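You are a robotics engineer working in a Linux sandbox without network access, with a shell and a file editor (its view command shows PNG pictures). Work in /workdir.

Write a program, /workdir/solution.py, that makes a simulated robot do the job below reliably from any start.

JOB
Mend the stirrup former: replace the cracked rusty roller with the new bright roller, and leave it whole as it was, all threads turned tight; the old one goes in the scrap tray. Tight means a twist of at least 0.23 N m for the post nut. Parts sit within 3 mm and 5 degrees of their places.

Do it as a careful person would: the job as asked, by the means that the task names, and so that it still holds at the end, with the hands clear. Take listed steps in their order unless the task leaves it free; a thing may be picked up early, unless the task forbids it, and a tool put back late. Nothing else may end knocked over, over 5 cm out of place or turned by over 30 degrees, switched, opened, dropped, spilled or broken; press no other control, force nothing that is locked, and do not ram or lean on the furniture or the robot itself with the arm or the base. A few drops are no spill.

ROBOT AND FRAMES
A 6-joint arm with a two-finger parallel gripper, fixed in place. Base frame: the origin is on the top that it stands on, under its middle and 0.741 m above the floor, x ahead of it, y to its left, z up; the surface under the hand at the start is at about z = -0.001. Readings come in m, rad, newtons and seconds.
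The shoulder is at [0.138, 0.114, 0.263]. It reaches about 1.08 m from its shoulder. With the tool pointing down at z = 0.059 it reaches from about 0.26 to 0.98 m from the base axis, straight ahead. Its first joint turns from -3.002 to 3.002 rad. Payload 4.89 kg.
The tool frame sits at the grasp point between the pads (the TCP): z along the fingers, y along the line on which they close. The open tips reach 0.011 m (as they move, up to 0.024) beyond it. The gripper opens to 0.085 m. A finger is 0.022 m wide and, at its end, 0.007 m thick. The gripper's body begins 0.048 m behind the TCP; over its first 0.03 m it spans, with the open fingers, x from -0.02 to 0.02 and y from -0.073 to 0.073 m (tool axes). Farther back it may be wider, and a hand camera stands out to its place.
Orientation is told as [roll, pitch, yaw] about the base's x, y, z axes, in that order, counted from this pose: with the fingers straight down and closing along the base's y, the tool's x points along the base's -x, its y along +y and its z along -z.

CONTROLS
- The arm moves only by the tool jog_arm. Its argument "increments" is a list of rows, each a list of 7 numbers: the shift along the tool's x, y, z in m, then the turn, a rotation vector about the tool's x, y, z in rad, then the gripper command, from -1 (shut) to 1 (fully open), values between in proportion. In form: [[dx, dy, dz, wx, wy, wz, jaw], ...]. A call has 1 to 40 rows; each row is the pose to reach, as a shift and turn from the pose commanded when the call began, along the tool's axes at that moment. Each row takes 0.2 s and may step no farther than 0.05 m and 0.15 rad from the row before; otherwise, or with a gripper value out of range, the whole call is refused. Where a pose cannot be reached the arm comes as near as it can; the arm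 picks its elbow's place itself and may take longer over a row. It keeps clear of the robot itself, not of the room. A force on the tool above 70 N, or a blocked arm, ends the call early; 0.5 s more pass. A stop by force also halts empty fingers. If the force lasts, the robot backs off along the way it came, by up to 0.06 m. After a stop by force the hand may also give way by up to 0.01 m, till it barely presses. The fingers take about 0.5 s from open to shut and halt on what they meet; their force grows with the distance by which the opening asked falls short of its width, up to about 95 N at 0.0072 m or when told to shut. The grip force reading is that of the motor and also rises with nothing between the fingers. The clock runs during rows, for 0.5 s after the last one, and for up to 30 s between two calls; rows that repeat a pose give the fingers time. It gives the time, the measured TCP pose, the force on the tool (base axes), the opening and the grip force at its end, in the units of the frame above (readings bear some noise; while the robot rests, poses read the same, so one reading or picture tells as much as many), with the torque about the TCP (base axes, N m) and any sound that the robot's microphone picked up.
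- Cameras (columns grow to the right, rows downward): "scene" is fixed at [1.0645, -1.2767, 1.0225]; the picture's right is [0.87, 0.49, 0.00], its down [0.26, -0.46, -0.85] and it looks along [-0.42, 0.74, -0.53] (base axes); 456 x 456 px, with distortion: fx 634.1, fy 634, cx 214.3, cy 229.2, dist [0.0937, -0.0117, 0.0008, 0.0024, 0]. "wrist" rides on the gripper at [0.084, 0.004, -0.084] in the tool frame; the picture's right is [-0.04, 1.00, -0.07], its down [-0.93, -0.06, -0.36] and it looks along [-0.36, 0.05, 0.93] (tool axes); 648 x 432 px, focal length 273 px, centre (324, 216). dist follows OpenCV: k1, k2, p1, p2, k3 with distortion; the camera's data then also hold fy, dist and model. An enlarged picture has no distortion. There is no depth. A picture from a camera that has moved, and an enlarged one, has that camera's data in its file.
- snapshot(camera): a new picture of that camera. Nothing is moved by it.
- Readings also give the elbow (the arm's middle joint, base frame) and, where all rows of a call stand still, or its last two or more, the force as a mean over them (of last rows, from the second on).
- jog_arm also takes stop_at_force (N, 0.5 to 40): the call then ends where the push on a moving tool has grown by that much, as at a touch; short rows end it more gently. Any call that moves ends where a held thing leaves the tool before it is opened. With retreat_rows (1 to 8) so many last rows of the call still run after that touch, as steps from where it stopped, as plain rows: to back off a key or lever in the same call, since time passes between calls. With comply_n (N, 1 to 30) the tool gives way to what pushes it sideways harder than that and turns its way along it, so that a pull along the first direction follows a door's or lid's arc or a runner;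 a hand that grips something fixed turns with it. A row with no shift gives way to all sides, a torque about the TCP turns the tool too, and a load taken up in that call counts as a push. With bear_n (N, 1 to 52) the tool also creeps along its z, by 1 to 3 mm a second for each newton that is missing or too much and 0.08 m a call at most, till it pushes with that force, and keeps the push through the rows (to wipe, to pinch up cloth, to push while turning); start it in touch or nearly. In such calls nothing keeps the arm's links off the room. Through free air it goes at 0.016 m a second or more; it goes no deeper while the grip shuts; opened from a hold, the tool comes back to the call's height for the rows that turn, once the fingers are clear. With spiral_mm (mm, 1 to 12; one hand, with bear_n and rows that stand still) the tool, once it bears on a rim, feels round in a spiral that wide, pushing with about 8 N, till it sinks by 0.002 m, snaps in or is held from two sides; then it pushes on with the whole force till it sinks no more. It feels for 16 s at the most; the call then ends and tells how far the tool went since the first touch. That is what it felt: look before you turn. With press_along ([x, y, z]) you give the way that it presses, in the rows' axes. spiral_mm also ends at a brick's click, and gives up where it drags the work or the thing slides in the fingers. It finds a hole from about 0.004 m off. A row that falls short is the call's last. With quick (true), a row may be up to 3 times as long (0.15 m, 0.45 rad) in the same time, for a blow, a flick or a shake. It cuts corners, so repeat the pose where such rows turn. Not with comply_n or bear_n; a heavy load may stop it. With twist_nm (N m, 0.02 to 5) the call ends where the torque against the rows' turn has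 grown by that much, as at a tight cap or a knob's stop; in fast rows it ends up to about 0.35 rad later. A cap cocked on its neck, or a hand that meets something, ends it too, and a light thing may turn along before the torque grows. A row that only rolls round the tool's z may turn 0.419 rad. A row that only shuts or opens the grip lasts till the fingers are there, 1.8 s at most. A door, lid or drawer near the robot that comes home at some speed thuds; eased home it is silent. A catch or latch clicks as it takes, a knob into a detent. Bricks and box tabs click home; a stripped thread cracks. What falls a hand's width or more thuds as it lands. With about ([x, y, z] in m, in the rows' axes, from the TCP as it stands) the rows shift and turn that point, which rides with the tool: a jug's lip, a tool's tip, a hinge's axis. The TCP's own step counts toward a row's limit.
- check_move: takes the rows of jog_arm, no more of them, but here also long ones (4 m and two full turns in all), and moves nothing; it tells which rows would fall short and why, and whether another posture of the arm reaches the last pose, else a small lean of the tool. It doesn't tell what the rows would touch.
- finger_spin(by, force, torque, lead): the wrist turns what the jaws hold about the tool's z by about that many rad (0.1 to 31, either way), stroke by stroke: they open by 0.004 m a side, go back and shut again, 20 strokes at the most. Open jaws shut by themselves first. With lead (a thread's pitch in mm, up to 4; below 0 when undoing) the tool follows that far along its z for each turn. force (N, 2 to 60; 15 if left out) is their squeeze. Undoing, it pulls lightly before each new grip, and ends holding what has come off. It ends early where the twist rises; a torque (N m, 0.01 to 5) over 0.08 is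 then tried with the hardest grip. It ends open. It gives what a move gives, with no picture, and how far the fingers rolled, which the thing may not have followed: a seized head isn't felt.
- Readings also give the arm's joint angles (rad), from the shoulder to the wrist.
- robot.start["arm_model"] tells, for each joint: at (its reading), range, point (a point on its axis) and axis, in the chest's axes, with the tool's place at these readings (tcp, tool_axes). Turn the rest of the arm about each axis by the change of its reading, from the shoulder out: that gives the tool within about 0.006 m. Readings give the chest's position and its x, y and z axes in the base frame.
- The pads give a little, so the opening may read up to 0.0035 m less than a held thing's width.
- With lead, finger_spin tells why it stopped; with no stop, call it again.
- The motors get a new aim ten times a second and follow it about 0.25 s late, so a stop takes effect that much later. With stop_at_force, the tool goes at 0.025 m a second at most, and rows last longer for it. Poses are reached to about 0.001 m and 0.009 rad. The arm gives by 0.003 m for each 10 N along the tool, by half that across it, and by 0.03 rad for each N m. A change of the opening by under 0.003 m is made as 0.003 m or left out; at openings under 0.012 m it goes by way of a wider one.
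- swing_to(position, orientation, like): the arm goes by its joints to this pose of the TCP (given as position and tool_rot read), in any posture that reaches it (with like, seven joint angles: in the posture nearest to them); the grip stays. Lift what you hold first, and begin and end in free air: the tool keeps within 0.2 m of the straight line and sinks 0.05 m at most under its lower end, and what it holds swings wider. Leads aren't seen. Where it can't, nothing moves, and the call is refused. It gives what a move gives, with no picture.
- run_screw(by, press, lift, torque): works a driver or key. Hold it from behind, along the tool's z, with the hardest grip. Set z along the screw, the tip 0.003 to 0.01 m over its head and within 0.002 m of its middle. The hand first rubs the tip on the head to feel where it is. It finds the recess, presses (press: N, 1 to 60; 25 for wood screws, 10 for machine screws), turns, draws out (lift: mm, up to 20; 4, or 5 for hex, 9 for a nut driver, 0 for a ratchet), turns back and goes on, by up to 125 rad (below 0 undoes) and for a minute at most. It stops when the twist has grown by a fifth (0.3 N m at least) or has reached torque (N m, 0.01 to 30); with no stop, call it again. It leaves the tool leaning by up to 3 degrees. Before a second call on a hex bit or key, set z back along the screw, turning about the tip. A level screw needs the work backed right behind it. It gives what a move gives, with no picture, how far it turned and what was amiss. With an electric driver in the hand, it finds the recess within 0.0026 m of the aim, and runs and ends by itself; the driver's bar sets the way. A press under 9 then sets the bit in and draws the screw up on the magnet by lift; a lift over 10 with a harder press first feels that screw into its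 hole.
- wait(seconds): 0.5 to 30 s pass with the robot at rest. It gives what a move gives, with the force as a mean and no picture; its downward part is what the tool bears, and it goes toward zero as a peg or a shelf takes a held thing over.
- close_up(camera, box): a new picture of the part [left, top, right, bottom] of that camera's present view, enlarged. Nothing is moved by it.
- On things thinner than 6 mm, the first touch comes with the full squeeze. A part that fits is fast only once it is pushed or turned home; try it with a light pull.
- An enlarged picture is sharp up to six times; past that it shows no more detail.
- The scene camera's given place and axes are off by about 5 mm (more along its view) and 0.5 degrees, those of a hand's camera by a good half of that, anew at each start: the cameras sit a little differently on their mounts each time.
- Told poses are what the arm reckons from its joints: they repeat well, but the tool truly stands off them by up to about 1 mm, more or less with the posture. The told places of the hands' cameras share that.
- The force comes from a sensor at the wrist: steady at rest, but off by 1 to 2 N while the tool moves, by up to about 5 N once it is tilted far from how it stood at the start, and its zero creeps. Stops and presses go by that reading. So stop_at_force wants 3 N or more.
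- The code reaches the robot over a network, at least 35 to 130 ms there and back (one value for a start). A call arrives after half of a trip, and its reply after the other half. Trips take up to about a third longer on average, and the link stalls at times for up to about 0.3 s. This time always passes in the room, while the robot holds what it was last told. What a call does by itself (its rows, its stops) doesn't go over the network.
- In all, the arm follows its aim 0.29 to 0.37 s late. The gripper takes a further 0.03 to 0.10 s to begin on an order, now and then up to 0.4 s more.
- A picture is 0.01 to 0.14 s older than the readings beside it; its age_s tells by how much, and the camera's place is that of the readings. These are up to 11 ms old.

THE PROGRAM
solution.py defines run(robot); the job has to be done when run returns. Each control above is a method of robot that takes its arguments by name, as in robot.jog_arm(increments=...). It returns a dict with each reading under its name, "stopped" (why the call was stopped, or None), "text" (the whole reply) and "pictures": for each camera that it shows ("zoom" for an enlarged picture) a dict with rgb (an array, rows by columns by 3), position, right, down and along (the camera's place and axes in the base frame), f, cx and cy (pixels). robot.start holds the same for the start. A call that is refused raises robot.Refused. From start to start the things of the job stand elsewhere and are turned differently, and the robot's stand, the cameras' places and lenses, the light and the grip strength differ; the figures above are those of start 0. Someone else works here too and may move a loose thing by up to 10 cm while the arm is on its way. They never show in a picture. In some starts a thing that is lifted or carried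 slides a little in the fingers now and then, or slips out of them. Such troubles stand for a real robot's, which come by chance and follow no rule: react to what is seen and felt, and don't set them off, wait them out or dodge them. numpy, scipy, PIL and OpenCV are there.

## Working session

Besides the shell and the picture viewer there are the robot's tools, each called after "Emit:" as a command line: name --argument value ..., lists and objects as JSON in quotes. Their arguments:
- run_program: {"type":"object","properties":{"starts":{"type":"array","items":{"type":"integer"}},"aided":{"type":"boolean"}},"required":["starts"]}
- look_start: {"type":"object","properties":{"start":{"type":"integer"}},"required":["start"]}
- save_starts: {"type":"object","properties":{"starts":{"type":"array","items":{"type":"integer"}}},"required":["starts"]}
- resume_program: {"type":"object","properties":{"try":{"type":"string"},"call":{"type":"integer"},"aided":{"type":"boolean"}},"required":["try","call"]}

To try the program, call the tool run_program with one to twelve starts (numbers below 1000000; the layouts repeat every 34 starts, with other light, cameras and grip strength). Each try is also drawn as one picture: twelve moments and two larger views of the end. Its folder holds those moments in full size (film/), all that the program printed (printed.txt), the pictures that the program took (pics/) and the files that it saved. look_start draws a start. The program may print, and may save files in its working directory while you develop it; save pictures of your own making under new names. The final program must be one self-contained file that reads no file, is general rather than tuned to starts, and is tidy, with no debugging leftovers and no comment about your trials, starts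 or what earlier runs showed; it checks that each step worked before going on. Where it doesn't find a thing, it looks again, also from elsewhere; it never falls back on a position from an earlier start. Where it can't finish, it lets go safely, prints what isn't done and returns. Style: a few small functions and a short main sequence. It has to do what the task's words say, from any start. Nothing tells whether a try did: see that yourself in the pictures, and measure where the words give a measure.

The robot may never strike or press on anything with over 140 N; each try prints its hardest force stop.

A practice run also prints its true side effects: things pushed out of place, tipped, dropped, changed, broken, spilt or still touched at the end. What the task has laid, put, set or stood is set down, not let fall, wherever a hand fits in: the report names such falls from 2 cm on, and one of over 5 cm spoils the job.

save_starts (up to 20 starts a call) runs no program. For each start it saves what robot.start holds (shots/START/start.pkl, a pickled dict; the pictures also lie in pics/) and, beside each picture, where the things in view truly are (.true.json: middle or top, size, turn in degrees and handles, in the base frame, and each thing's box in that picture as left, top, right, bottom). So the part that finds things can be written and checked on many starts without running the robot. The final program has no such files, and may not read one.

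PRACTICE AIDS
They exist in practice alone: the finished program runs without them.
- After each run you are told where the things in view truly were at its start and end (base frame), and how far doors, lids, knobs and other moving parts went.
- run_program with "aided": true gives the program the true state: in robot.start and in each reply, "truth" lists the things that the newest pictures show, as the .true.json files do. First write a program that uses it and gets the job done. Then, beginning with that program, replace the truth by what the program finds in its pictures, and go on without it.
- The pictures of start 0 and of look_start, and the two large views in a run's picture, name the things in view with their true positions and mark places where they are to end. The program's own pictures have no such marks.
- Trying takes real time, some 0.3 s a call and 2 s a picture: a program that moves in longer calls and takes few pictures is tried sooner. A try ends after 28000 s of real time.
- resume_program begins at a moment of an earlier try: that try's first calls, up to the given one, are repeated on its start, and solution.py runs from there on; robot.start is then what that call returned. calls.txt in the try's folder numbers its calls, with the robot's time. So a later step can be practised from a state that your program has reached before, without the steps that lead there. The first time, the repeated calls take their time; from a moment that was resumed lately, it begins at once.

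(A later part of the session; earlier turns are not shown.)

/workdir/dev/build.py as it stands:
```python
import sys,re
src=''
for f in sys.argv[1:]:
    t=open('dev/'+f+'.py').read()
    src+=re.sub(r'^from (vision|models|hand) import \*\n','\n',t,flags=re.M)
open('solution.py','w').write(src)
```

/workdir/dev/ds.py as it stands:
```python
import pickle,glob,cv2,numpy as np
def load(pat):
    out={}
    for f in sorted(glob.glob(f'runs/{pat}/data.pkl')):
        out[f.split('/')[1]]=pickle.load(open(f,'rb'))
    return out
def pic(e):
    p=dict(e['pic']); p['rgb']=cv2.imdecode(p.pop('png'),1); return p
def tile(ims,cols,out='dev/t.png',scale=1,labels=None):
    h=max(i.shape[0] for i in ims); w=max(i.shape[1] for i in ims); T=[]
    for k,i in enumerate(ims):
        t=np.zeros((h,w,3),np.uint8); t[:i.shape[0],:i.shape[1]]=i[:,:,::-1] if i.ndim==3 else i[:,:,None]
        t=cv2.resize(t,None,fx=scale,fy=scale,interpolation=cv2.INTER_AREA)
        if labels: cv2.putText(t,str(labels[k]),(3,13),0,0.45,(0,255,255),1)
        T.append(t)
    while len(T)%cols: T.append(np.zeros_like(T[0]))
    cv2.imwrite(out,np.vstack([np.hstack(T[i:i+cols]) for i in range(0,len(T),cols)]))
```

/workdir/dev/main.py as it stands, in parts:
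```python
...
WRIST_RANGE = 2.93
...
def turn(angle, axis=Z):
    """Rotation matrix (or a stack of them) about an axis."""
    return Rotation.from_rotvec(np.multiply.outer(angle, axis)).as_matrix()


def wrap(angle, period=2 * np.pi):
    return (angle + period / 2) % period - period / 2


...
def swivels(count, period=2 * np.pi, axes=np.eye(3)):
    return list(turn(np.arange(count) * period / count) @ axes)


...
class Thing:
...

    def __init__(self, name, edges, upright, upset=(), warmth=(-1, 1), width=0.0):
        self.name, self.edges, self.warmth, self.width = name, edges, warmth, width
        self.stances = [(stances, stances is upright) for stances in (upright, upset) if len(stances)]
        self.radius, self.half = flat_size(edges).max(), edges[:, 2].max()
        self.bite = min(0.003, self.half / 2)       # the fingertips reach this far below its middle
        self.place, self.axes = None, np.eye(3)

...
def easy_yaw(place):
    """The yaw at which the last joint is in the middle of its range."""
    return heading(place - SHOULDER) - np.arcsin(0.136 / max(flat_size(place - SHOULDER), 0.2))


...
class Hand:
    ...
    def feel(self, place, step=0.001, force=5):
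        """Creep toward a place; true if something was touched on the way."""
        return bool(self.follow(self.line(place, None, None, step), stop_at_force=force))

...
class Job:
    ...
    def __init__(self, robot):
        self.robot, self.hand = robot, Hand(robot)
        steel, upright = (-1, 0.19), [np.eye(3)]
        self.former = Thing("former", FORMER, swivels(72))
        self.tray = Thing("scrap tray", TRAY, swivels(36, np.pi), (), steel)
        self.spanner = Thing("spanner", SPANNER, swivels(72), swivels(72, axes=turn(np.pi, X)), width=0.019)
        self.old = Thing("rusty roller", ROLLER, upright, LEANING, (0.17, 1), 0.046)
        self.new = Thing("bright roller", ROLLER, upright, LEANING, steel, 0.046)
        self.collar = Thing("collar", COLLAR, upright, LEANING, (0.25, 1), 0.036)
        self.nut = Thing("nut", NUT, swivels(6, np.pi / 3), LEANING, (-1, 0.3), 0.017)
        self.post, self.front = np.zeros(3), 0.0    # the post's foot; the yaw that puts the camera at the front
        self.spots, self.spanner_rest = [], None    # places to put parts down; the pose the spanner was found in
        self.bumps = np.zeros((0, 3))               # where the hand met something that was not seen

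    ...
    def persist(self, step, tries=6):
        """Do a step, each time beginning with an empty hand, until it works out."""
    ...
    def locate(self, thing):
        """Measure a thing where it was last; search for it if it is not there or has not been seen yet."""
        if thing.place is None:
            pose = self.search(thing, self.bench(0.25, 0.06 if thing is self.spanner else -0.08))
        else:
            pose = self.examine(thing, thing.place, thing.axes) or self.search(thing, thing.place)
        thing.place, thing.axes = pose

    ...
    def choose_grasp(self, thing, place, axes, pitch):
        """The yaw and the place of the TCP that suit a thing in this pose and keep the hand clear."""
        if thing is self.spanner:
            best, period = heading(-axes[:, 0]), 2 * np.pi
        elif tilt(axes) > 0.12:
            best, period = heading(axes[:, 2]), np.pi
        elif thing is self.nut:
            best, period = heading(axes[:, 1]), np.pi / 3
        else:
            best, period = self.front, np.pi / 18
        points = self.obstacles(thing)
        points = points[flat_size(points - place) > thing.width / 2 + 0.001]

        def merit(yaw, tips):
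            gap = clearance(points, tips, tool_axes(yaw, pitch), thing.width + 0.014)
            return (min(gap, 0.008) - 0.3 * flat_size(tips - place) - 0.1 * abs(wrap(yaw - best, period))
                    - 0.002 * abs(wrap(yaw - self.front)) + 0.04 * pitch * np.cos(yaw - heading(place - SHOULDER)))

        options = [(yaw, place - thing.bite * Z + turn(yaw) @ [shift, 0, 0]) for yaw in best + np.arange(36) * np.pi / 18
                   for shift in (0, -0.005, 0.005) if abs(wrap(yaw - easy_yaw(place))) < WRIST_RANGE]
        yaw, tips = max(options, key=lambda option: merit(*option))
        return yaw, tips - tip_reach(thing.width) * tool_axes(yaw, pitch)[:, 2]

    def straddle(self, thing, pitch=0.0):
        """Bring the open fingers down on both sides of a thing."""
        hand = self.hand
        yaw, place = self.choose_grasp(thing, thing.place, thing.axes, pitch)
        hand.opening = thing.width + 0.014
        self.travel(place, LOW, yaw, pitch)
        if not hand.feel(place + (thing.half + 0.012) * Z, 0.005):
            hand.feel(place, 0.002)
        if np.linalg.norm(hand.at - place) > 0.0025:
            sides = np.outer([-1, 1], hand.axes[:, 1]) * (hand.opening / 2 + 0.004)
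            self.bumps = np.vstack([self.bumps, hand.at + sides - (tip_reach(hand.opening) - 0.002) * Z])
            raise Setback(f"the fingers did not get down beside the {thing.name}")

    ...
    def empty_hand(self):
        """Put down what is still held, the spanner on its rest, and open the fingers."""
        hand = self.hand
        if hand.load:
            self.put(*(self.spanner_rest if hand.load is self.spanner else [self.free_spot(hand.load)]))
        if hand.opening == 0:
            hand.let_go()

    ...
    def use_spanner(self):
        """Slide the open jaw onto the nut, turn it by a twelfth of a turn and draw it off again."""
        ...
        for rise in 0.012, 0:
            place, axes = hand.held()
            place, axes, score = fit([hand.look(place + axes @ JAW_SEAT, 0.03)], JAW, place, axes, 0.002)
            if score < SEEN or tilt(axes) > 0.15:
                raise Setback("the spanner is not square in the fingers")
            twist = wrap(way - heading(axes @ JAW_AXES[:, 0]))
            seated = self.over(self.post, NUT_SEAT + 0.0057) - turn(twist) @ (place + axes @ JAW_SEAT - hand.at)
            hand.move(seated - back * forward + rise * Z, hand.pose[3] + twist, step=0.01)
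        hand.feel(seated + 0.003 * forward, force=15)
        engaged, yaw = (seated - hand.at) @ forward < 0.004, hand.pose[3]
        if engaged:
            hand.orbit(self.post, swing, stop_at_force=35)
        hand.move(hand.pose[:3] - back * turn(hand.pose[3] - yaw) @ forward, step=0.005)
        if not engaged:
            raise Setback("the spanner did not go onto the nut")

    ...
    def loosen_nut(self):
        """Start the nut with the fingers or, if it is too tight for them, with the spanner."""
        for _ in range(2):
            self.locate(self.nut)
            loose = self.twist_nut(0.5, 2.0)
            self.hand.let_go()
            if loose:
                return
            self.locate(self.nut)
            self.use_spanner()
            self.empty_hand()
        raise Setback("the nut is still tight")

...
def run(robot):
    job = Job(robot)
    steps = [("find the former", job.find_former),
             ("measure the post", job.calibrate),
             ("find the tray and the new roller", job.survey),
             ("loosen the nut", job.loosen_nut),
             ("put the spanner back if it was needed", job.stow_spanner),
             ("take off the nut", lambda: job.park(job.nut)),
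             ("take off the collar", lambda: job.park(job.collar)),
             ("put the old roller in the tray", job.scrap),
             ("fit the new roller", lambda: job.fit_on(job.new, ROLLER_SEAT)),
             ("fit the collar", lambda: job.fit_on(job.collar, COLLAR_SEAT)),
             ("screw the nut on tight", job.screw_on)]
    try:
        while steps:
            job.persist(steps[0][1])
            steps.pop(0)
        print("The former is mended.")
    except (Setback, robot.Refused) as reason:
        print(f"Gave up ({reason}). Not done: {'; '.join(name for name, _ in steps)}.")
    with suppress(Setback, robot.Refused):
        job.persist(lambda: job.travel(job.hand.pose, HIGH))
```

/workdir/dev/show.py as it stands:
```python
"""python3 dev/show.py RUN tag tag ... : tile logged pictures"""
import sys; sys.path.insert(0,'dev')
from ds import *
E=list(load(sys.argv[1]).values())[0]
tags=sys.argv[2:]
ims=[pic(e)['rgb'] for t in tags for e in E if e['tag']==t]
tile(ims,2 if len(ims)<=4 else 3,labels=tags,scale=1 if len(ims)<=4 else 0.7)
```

```bash
cd /workdir && grep -n "BITE" dev/main_v1.py | head -3; python3 dev/show.py 021_start8 71 76 79 229
```

```text
12:BITE = 0.003                             # the fingertips reach this far below the middle of what they grip
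574:        options = [(yaw, place - BITE * Z + turn(yaw) @ [shift, 0, 0]) for yaw in best + np.arange(36) * np.pi / 18
608:        meant = hand.at + hand.axes[:, 2] * (tip_reach(thing.width) - BITE)
```

View /workdir/dev/t.png

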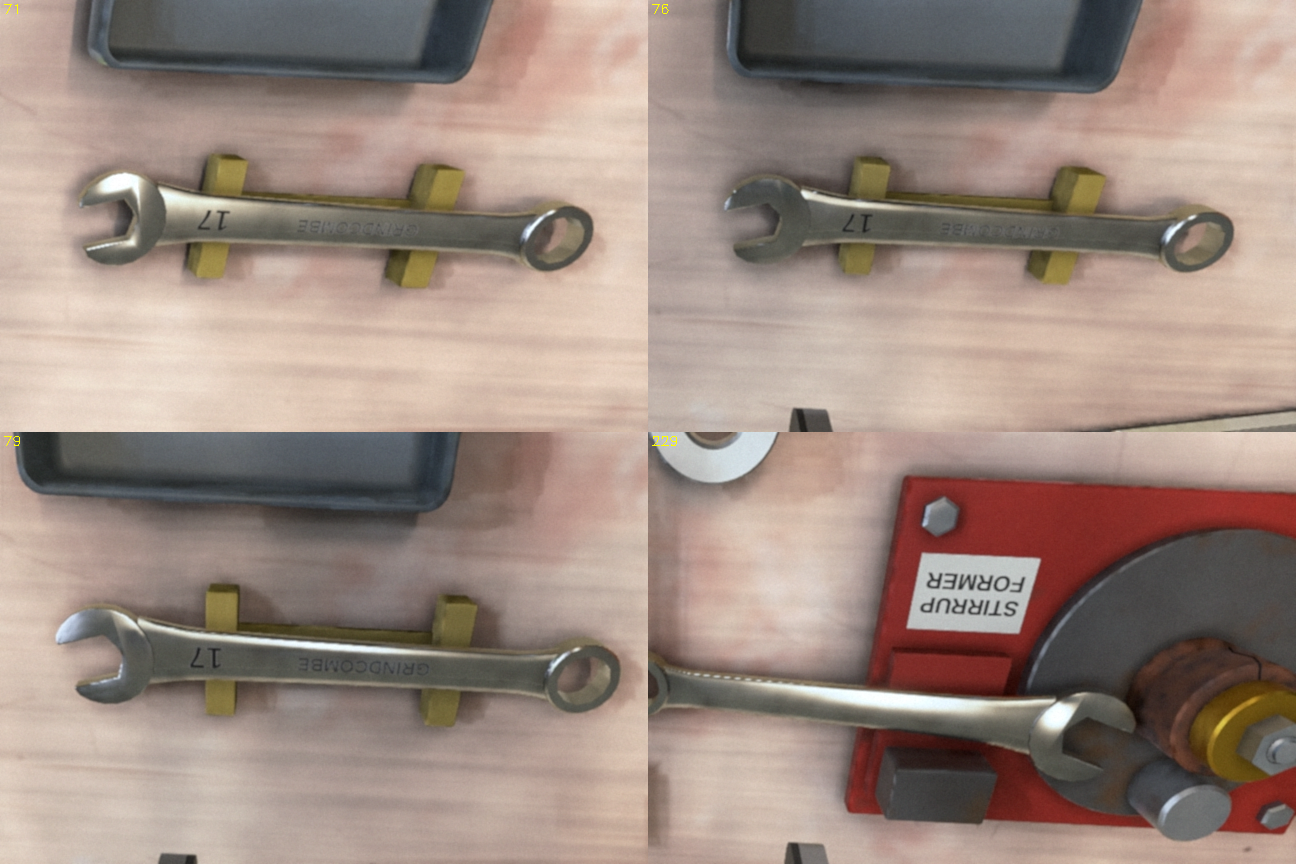

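```bash
cd /workdir && python3 - <<'EOF'
s=open('dev/main.py').read()
def rep(a,b):
    global s
    assert s.count(a)==1,(a,s.count(a))
    s=s.replace(a,b)
rep("""upset=(), warmth=(-1, 1), width=0.0):
        self.name, self.edges, self.warmth, self.width = name, edges, warmth, width
""","""upset=(), warmth=(-1, 1), width=0.0, bite=0.003):
        self.name, self.edges, self.warmth = name, edges, warmth
        self.width, self.bite = width, bite         # between the fingers; how far their tips reach below its middle
""")
rep("""        self.bite = min(0.003, self.half / 2)       # the fingertips reach this far below its middle
""","")
rep("""swivels(72, axes=turn(np.pi, X)), width=0.019)""","""swivels(72, axes=turn(np.pi, X)), (-1, 1), 0.019, 0.01)""")
rep("""(-1, 0.3), 0.017)""","""(-1, 0.3), 0.017, 0.002)""")
rep("""        options = [(yaw, place - thing.bite * Z + turn(yaw) @ [shift, 0, 0]) for yaw in best + np.arange(36) * np.pi / 18
                   for shift in (0, -0.005, 0.005) if abs(wrap(yaw - easy_yaw(place))) < WRIST_RANGE]
""","""        options = [(yaw, place - thing.bite * Z + turn(yaw) @ X * shift * thing.radius) for shift in (0, 0.25, -0.25)
                   for yaw in best + np.arange(36) * np.pi / 18 if abs(wrap(yaw - easy_yaw(place))) < WRIST_RANGE]
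""")
rep("""        if np.linalg.norm(hand.at - place) > 0.0025:
""","""        if np.linalg.norm(hand.at - place) > max(0.0025, thing.bite - 0.004):
""")
rep("""        hand.feel(seated + 0.003 * forward, force=15)
""","""        hand.feel(seated, force=15)
""")
rep("""            self.locate(self.nut)
            self.use_spanner()
            self.empty_hand()
""","""            self.locate(self.nut)
            try:
                self.use_spanner()
            finally:
                with suppress(Setback):
                    self.persist(self.stow_spanner, 3)
""")
rep("""             ("put the spanner back if it was needed", job.stow_spanner),
""","")
rep("""             ("screw the nut on tight", job.screw_on)]""","""             ("screw the nut on tight", job.screw_on),
             ("see the spanner back on its rest", job.stow_spanner)]""")
open('dev/main.py','w').write(s)
EOF
python3 dev/build.py main wrap; cut -c1-200 runs/021_start19/log.txt | grep -v "jog_arm\|close_up\|GLIMPSE" | head -120
```

```text
> find_former
3 snapshot {'camera': 'scene'} None
  FORMER [0.66 0.26 0.19] [ 306.59 -121.25  -13.33]
> calibrate
> gauge_height [-0.05  0.36 -0.93]
  CAL [ 1.45  0.32 -8.96 -3.15  3.35  1.91] err [ 0.55 -0.2   0.8 ] tilt 0.0 (true 0) post [ 305.55 -117.2    -6.31]
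> survey
> search scrap tray
  EXAMINE scrap tray high True score 0.52 err [-0.19  1.57 -6.16] tilt 1.6 (true 0)
  EXAMINE scrap tray low True score 0.53 err [ 1.71  0.61 -1.42] tilt 1.5 (true 0)
> search bright roller
  EXAMINE bright roller high True score 0.55 err [ 1.06 -0.08 -0.3 ] tilt 1.0 (true 0)
  EXAMINE bright roller low True score 0.51 err [0.81 0.05 0.36] tilt 0.1 (true 0)
> loosen_nut
  EXAMINE nut low True score 0.70 err [0.8  0.02 0.05] tilt 0.8 (true 0)
> twist_nut 0.5
> straddle nut
  TWIST (0.5, 2.0) True 0.0171
> stow_spanner
> park nut
  EXAMINE nut low True score 0.68 err [ 0.98  0.05 -0.18] tilt 0.8 (true 0)
> unscrew
> twist_nut 0.5
> straddle nut
  TWIST (0.5, 2.0) True 0.0168
72 finger_spin -31 25 0.4 -1.5 -> t 172.7 p [0.3055, -0.1175, 0.0892] r [0.002, -0.003, 1.602] F [-0.4, -0.5, -0.1] T [0.07, -0.07, -0.02] w 0.0255 g 0.0 
     | fingers rolled: -15.533
     | strokes: 6
73 finger_spin -31 25 0.4 -1.5 -> t 247.8 p [0.3056, -0.1171, 0.0925] r [-0.004, 0.015, 1.594] F [-0.2, -0.4, -0.2] T [0.05, -0.02, -0.01] w 0.0255 g 0.0 
     | fingers rolled: -15.708
     | strokes: 6
74 finger_spin -31 25 0.4 -1.5 -> t 304.2 p [0.3057, -0.117, 0.0995] r [-0.003, 0.009, 1.862] F [-0.1, -0.4, -0.5] T [0.06, -0.02, -0.02] w 0.0195 g 76.6 it has come off its thread and is still held
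     | fingers rolled: -5.707
     | strokes: 6
> put [ 0.25 -0.25 -0.  ]
  EXAMINE nut low True score 0.51 err [ 0.73  0.01 -0.76] tilt 3.8 (true 0)
> park collar
  EXAMINE collar low True score 0.57 err [ 1.06  0.09 -0.21] tilt 1.0 (true 0)
> straddle collar
> put [ 0.3  -0.29 -0.  ]
  EXAMINE collar low True score 0.66 err [ 0.22  0.72 -0.25] tilt 0.8 (true 0)
> scrap
  EXAMINE scrap tray low True score 0.56 err [-0.08  1.39 -3.85] tilt 2.9 (true 0)
  EXAMINE rusty roller low True score 0.50 err [ 0.92 -0.45 -0.08] tilt 0.3 (true 0)
> straddle rusty roller
> put [ 0.47 -0.42  0.01]
  EXAMINE rusty roller low True score 0.52 err [ 0.34  0.85 -0.11] tilt 1.0 (true 0)
  EXAMINE scrap tray low True score 0.54 err [ 1.72  0.39 -1.21] tilt 1.5 (true 0)
> fit_on bright roller
  EXAMINE bright roller low True score 0.53 err [0.91 0.23 0.14] tilt 0.9 (true 0)
> straddle bright roller
> put [ 0.31 -0.12  0.03]
> check_hold
  HELD bright roller [ 0.52  0.   17.95] fit [ 0.51  0.17 18.74] score 0.62 err [ 0.63 -0.08  0.18] tilt 0.5 (true 0)
  EXAMINE bright roller low True score 0.53 err [ 0.67  0.24 -0.69] tilt 0.6 (true 0)
> fit_on collar
  EXAMINE collar low True score 0.65 err [ 0.28  0.46 -0.25] tilt 0.4 (true 0)
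> straddle collar
> put [ 0.31 -0.12  0.05]
> check_hold
  HELD collar [ 0.72 -0.   19.67] fit [ 0.68 -0.13 19.64] score 0.61 err [ 0.93 -0.05  0.32] tilt 0.2 (true 0)
  EXAMINE collar low True score 0.55 err [ 0.96  0.08 -0.08] tilt 0.3 (true 0)
> screw_on
  EXAMINE nut low True score 0.55 err [ 0.5  -0.25 -0.04] tilt 1.0 (true 0)
> straddle nut
> put [ 0.31 -0.12  0.07]
> check_hold
  HELD nut [ 0.05  0.   22.21] fit [-0.02 -0.   22.6 ] score 0.37 err [ 0.56 -0.12 -0.46] tilt 5.2 (true 0)
206 finger_spin 12.566370614359172 25 0.4 1.5 -> t 555.1 p [0.3056, -0.117, 0.0921] r [0.009, -0.007, -2.622] F [-0.5, -0.5, 0.1] T [0.07, -0.09, -0.01] w 0.0255 g 0.1 
     | fingers rolled: 12.566
     | strokes: 5
  EXAMINE nut low True score 0.52 err [ 0.88 -0.07  0.19] tilt 0.6 (true 0)
> twist_nut -0.5
> straddle nut
  TWIST (-0.5, 0.4) True 0.0168
219 finger_spin 31 25 0.4 0.05 -> t 645.9 p [0.3056, -0.1173, 0.0844] r [0.0, 0.009, 2.271] F [-0.3, -0.7, 0.1] T [0.12, -0.06, -0.02] w 0.0255 g 0.0 
     | fingers rolled: 11.624
     | strokes: 8
220 finger_spin 31 25 0.4 0.05 -> t 713.1 p [0.3055, -0.1173, 0.0845] r [0.0, -0.002, -2.943] F [0.4, -0.2, 0.4] T [0.03, 0.04, 0.01] w 0.0261 g 0.0 
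     | fingers rolled: 6.493
     | strokes: 8
221 finger_spin 31 25 0.4 0.05 -> t 758.7 p [0.3056, -0.1175, 0.0834] r [0.0, 0.0, -0.656] F [0.0, -0.5, 0.5] T [0.08, -0.01, -0.02] w 0.0288 g 0.1 the twist at the wrist rose to the torque asked for
     | fingers rolled: 5.166
     | strokes: 5
  EXAMINE nut low True score 0.62 err [ 1.03  0.45 -0.74] tilt 1.4 (true 0)
> twist_nut -0.5
> straddle nut
  TWIST (-0.5, 0.4) False 0.0168
PRINT The former is mended.
```

Emit:
run_program --starts '[8,12,23]' --aided true

```text
start 8: the program ran to its end; ended at 887 s after 347 calls; force stops 0; side effects: none; picture: runs/022_start8/film.png
truly, at the start (base frame, m): bright roller middle [0.403, -0.288, 0.013], turned 131.0 degrees; brass collar middle [0.343, -0.076, 0.057], turned -49.0 degrees; post nut middle [0.343, -0.076, 0.067], turned -49.0 degrees; cracked rusty roller middle [0.343, -0.076, 0.034], turned -49.0 degrees; mend tray top [0.528, -0.339, 0.001], turned -49.0 degrees; leaflet middle [0.675, -0.014, 0.13], turned -37.0 degrees; combination spanner middle [0.587, -0.234, 0.016], turned -48.0 degrees; stirrup former lever middle [0.3, 0.008, 0.016], turned to 0.0 degrees (shut 0.0, open 100.0); scrap tray middle [0.528, -0.339, 0.014], turned -49.0 degrees
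truly, at the end (base frame, m): bright roller middle [0.343, -0.076, 0.034], turned 131.0 degrees; brass collar middle [0.343, -0.076, 0.057], turned -172.0 degrees; post nut middle [0.343, -0.076, 0.067], turned -7.0 degrees; cracked rusty roller middle [0.529, -0.336, 0.017], turned -49.0 degrees; mend tray top [0.528, -0.339, 0.001], turned -49.0 degrees; combination spanner middle [0.591, -0.231, 0.016], turned -58.0 degrees; scrap tray middle [0.528, -0.339, 0.014], turned -49.0 degrees; leaflet middle [0.675, -0.014, 0.13], turned -37.0 degrees
truly, parts that move: stirrup former lever turns from 0 (shut) to 100 (open) degrees: 0 at the start, 0 to 0 on the way, 0 at the end
Setback: the spanner did not go onto the nut.
The former is mended.

start 12: the program ran to its end; ended at 813 s after 299 calls; force stops 0; side effects: none; picture: runs/022_start12/film.png
truly, at the start (base frame, m): bright roller middle [0.586, -0.223, 0.013], turned -108.0 degrees; brass collar middle [0.43, -0.063, 0.057], turned -50.0 degrees; post nut middle [0.43, -0.063, 0.067], turned -50.0 degrees; cracked rusty roller middle [0.43, -0.063, 0.035], turned -50.0 degrees; mend tray top [0.486, -0.345, 0.001], turned -64.0 degrees; scrap tray middle [0.486, -0.345, 0.015], turned -64.0 degrees
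truly, at the end (base frame, m): bright roller middle [0.431, -0.063, 0.035], turned -108.0 degrees; brass collar middle [0.431, -0.064, 0.057], turned -35.0 degrees; post nut middle [0.43, -0.063, 0.067], turned -10.0 degrees; cracked rusty roller middle [0.485, -0.344, 0.017], turned -49.0 degrees; mend tray top [0.486, -0.345, 0.001], turned -64.0 degrees; combination spanner middle [0.674, -0.212, 0.016], turned -45.0 degrees; leaflet middle [0.725, 0.0, 0.13], turned -52.0 degrees; scrap tray middle [0.486, -0.345, 0.015], turned -64.0 degrees
truly, parts that move: stirrup former lever turns from 0 (shut) to 100 (open) degrees: 0 at the start, 0 to 0 on the way, 0 at the end
The former is mended.

start 23: the program ran to its end; ended at 896 s after 309 calls; force stops 0; side effects: none; picture: runs/022_start23/film.png
truly, at the start (base frame, m): bright roller middle [0.511, -0.461, 0.008], turned -39.0 degrees; brass collar middle [0.364, -0.566, 0.052], turned 95.0 degrees; post nut middle [0.364, -0.566, 0.062], turned 95.0 degrees; cracked rusty roller middle [0.364, -0.566, 0.029], turned 95.0 degrees; mend tray top [0.368, -0.354, -0.004], turned 82.0 degrees; leaflet middle [0.123, -0.53, 0.124], turned 90.0 degrees; stirrup former lever middle [0.349, -0.659, 0.011], turned to 0.0 degrees (shut 0.0, open 100.0)
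truly, at the end (base frame, m): bright roller middle [0.364, -0.566, 0.029], turned -39.0 degrees; brass collar middle [0.365, -0.566, 0.052], turned 65.0 degrees; post nut middle [0.364, -0.566, 0.062], turned -19.0 degrees; cracked rusty roller middle [0.366, -0.354, 0.012], turned 95.0 degrees; mend tray top [0.368, -0.354, -0.004], turned 82.0 degrees; combination spanner middle [0.266, -0.306, 0.011], turned 86.0 degrees; scrap tray middle [0.368, -0.354, 0.009], turned 82.0 degrees; leaflet middle [0.123, -0.53, 0.124], turned 90.0 degrees
truly, parts that move: stirrup former lever turns from 0 (shut) to 100 (open) degrees: 0 at the start, 0 to 0 on the way, 0 at the end
The former is mended.
```

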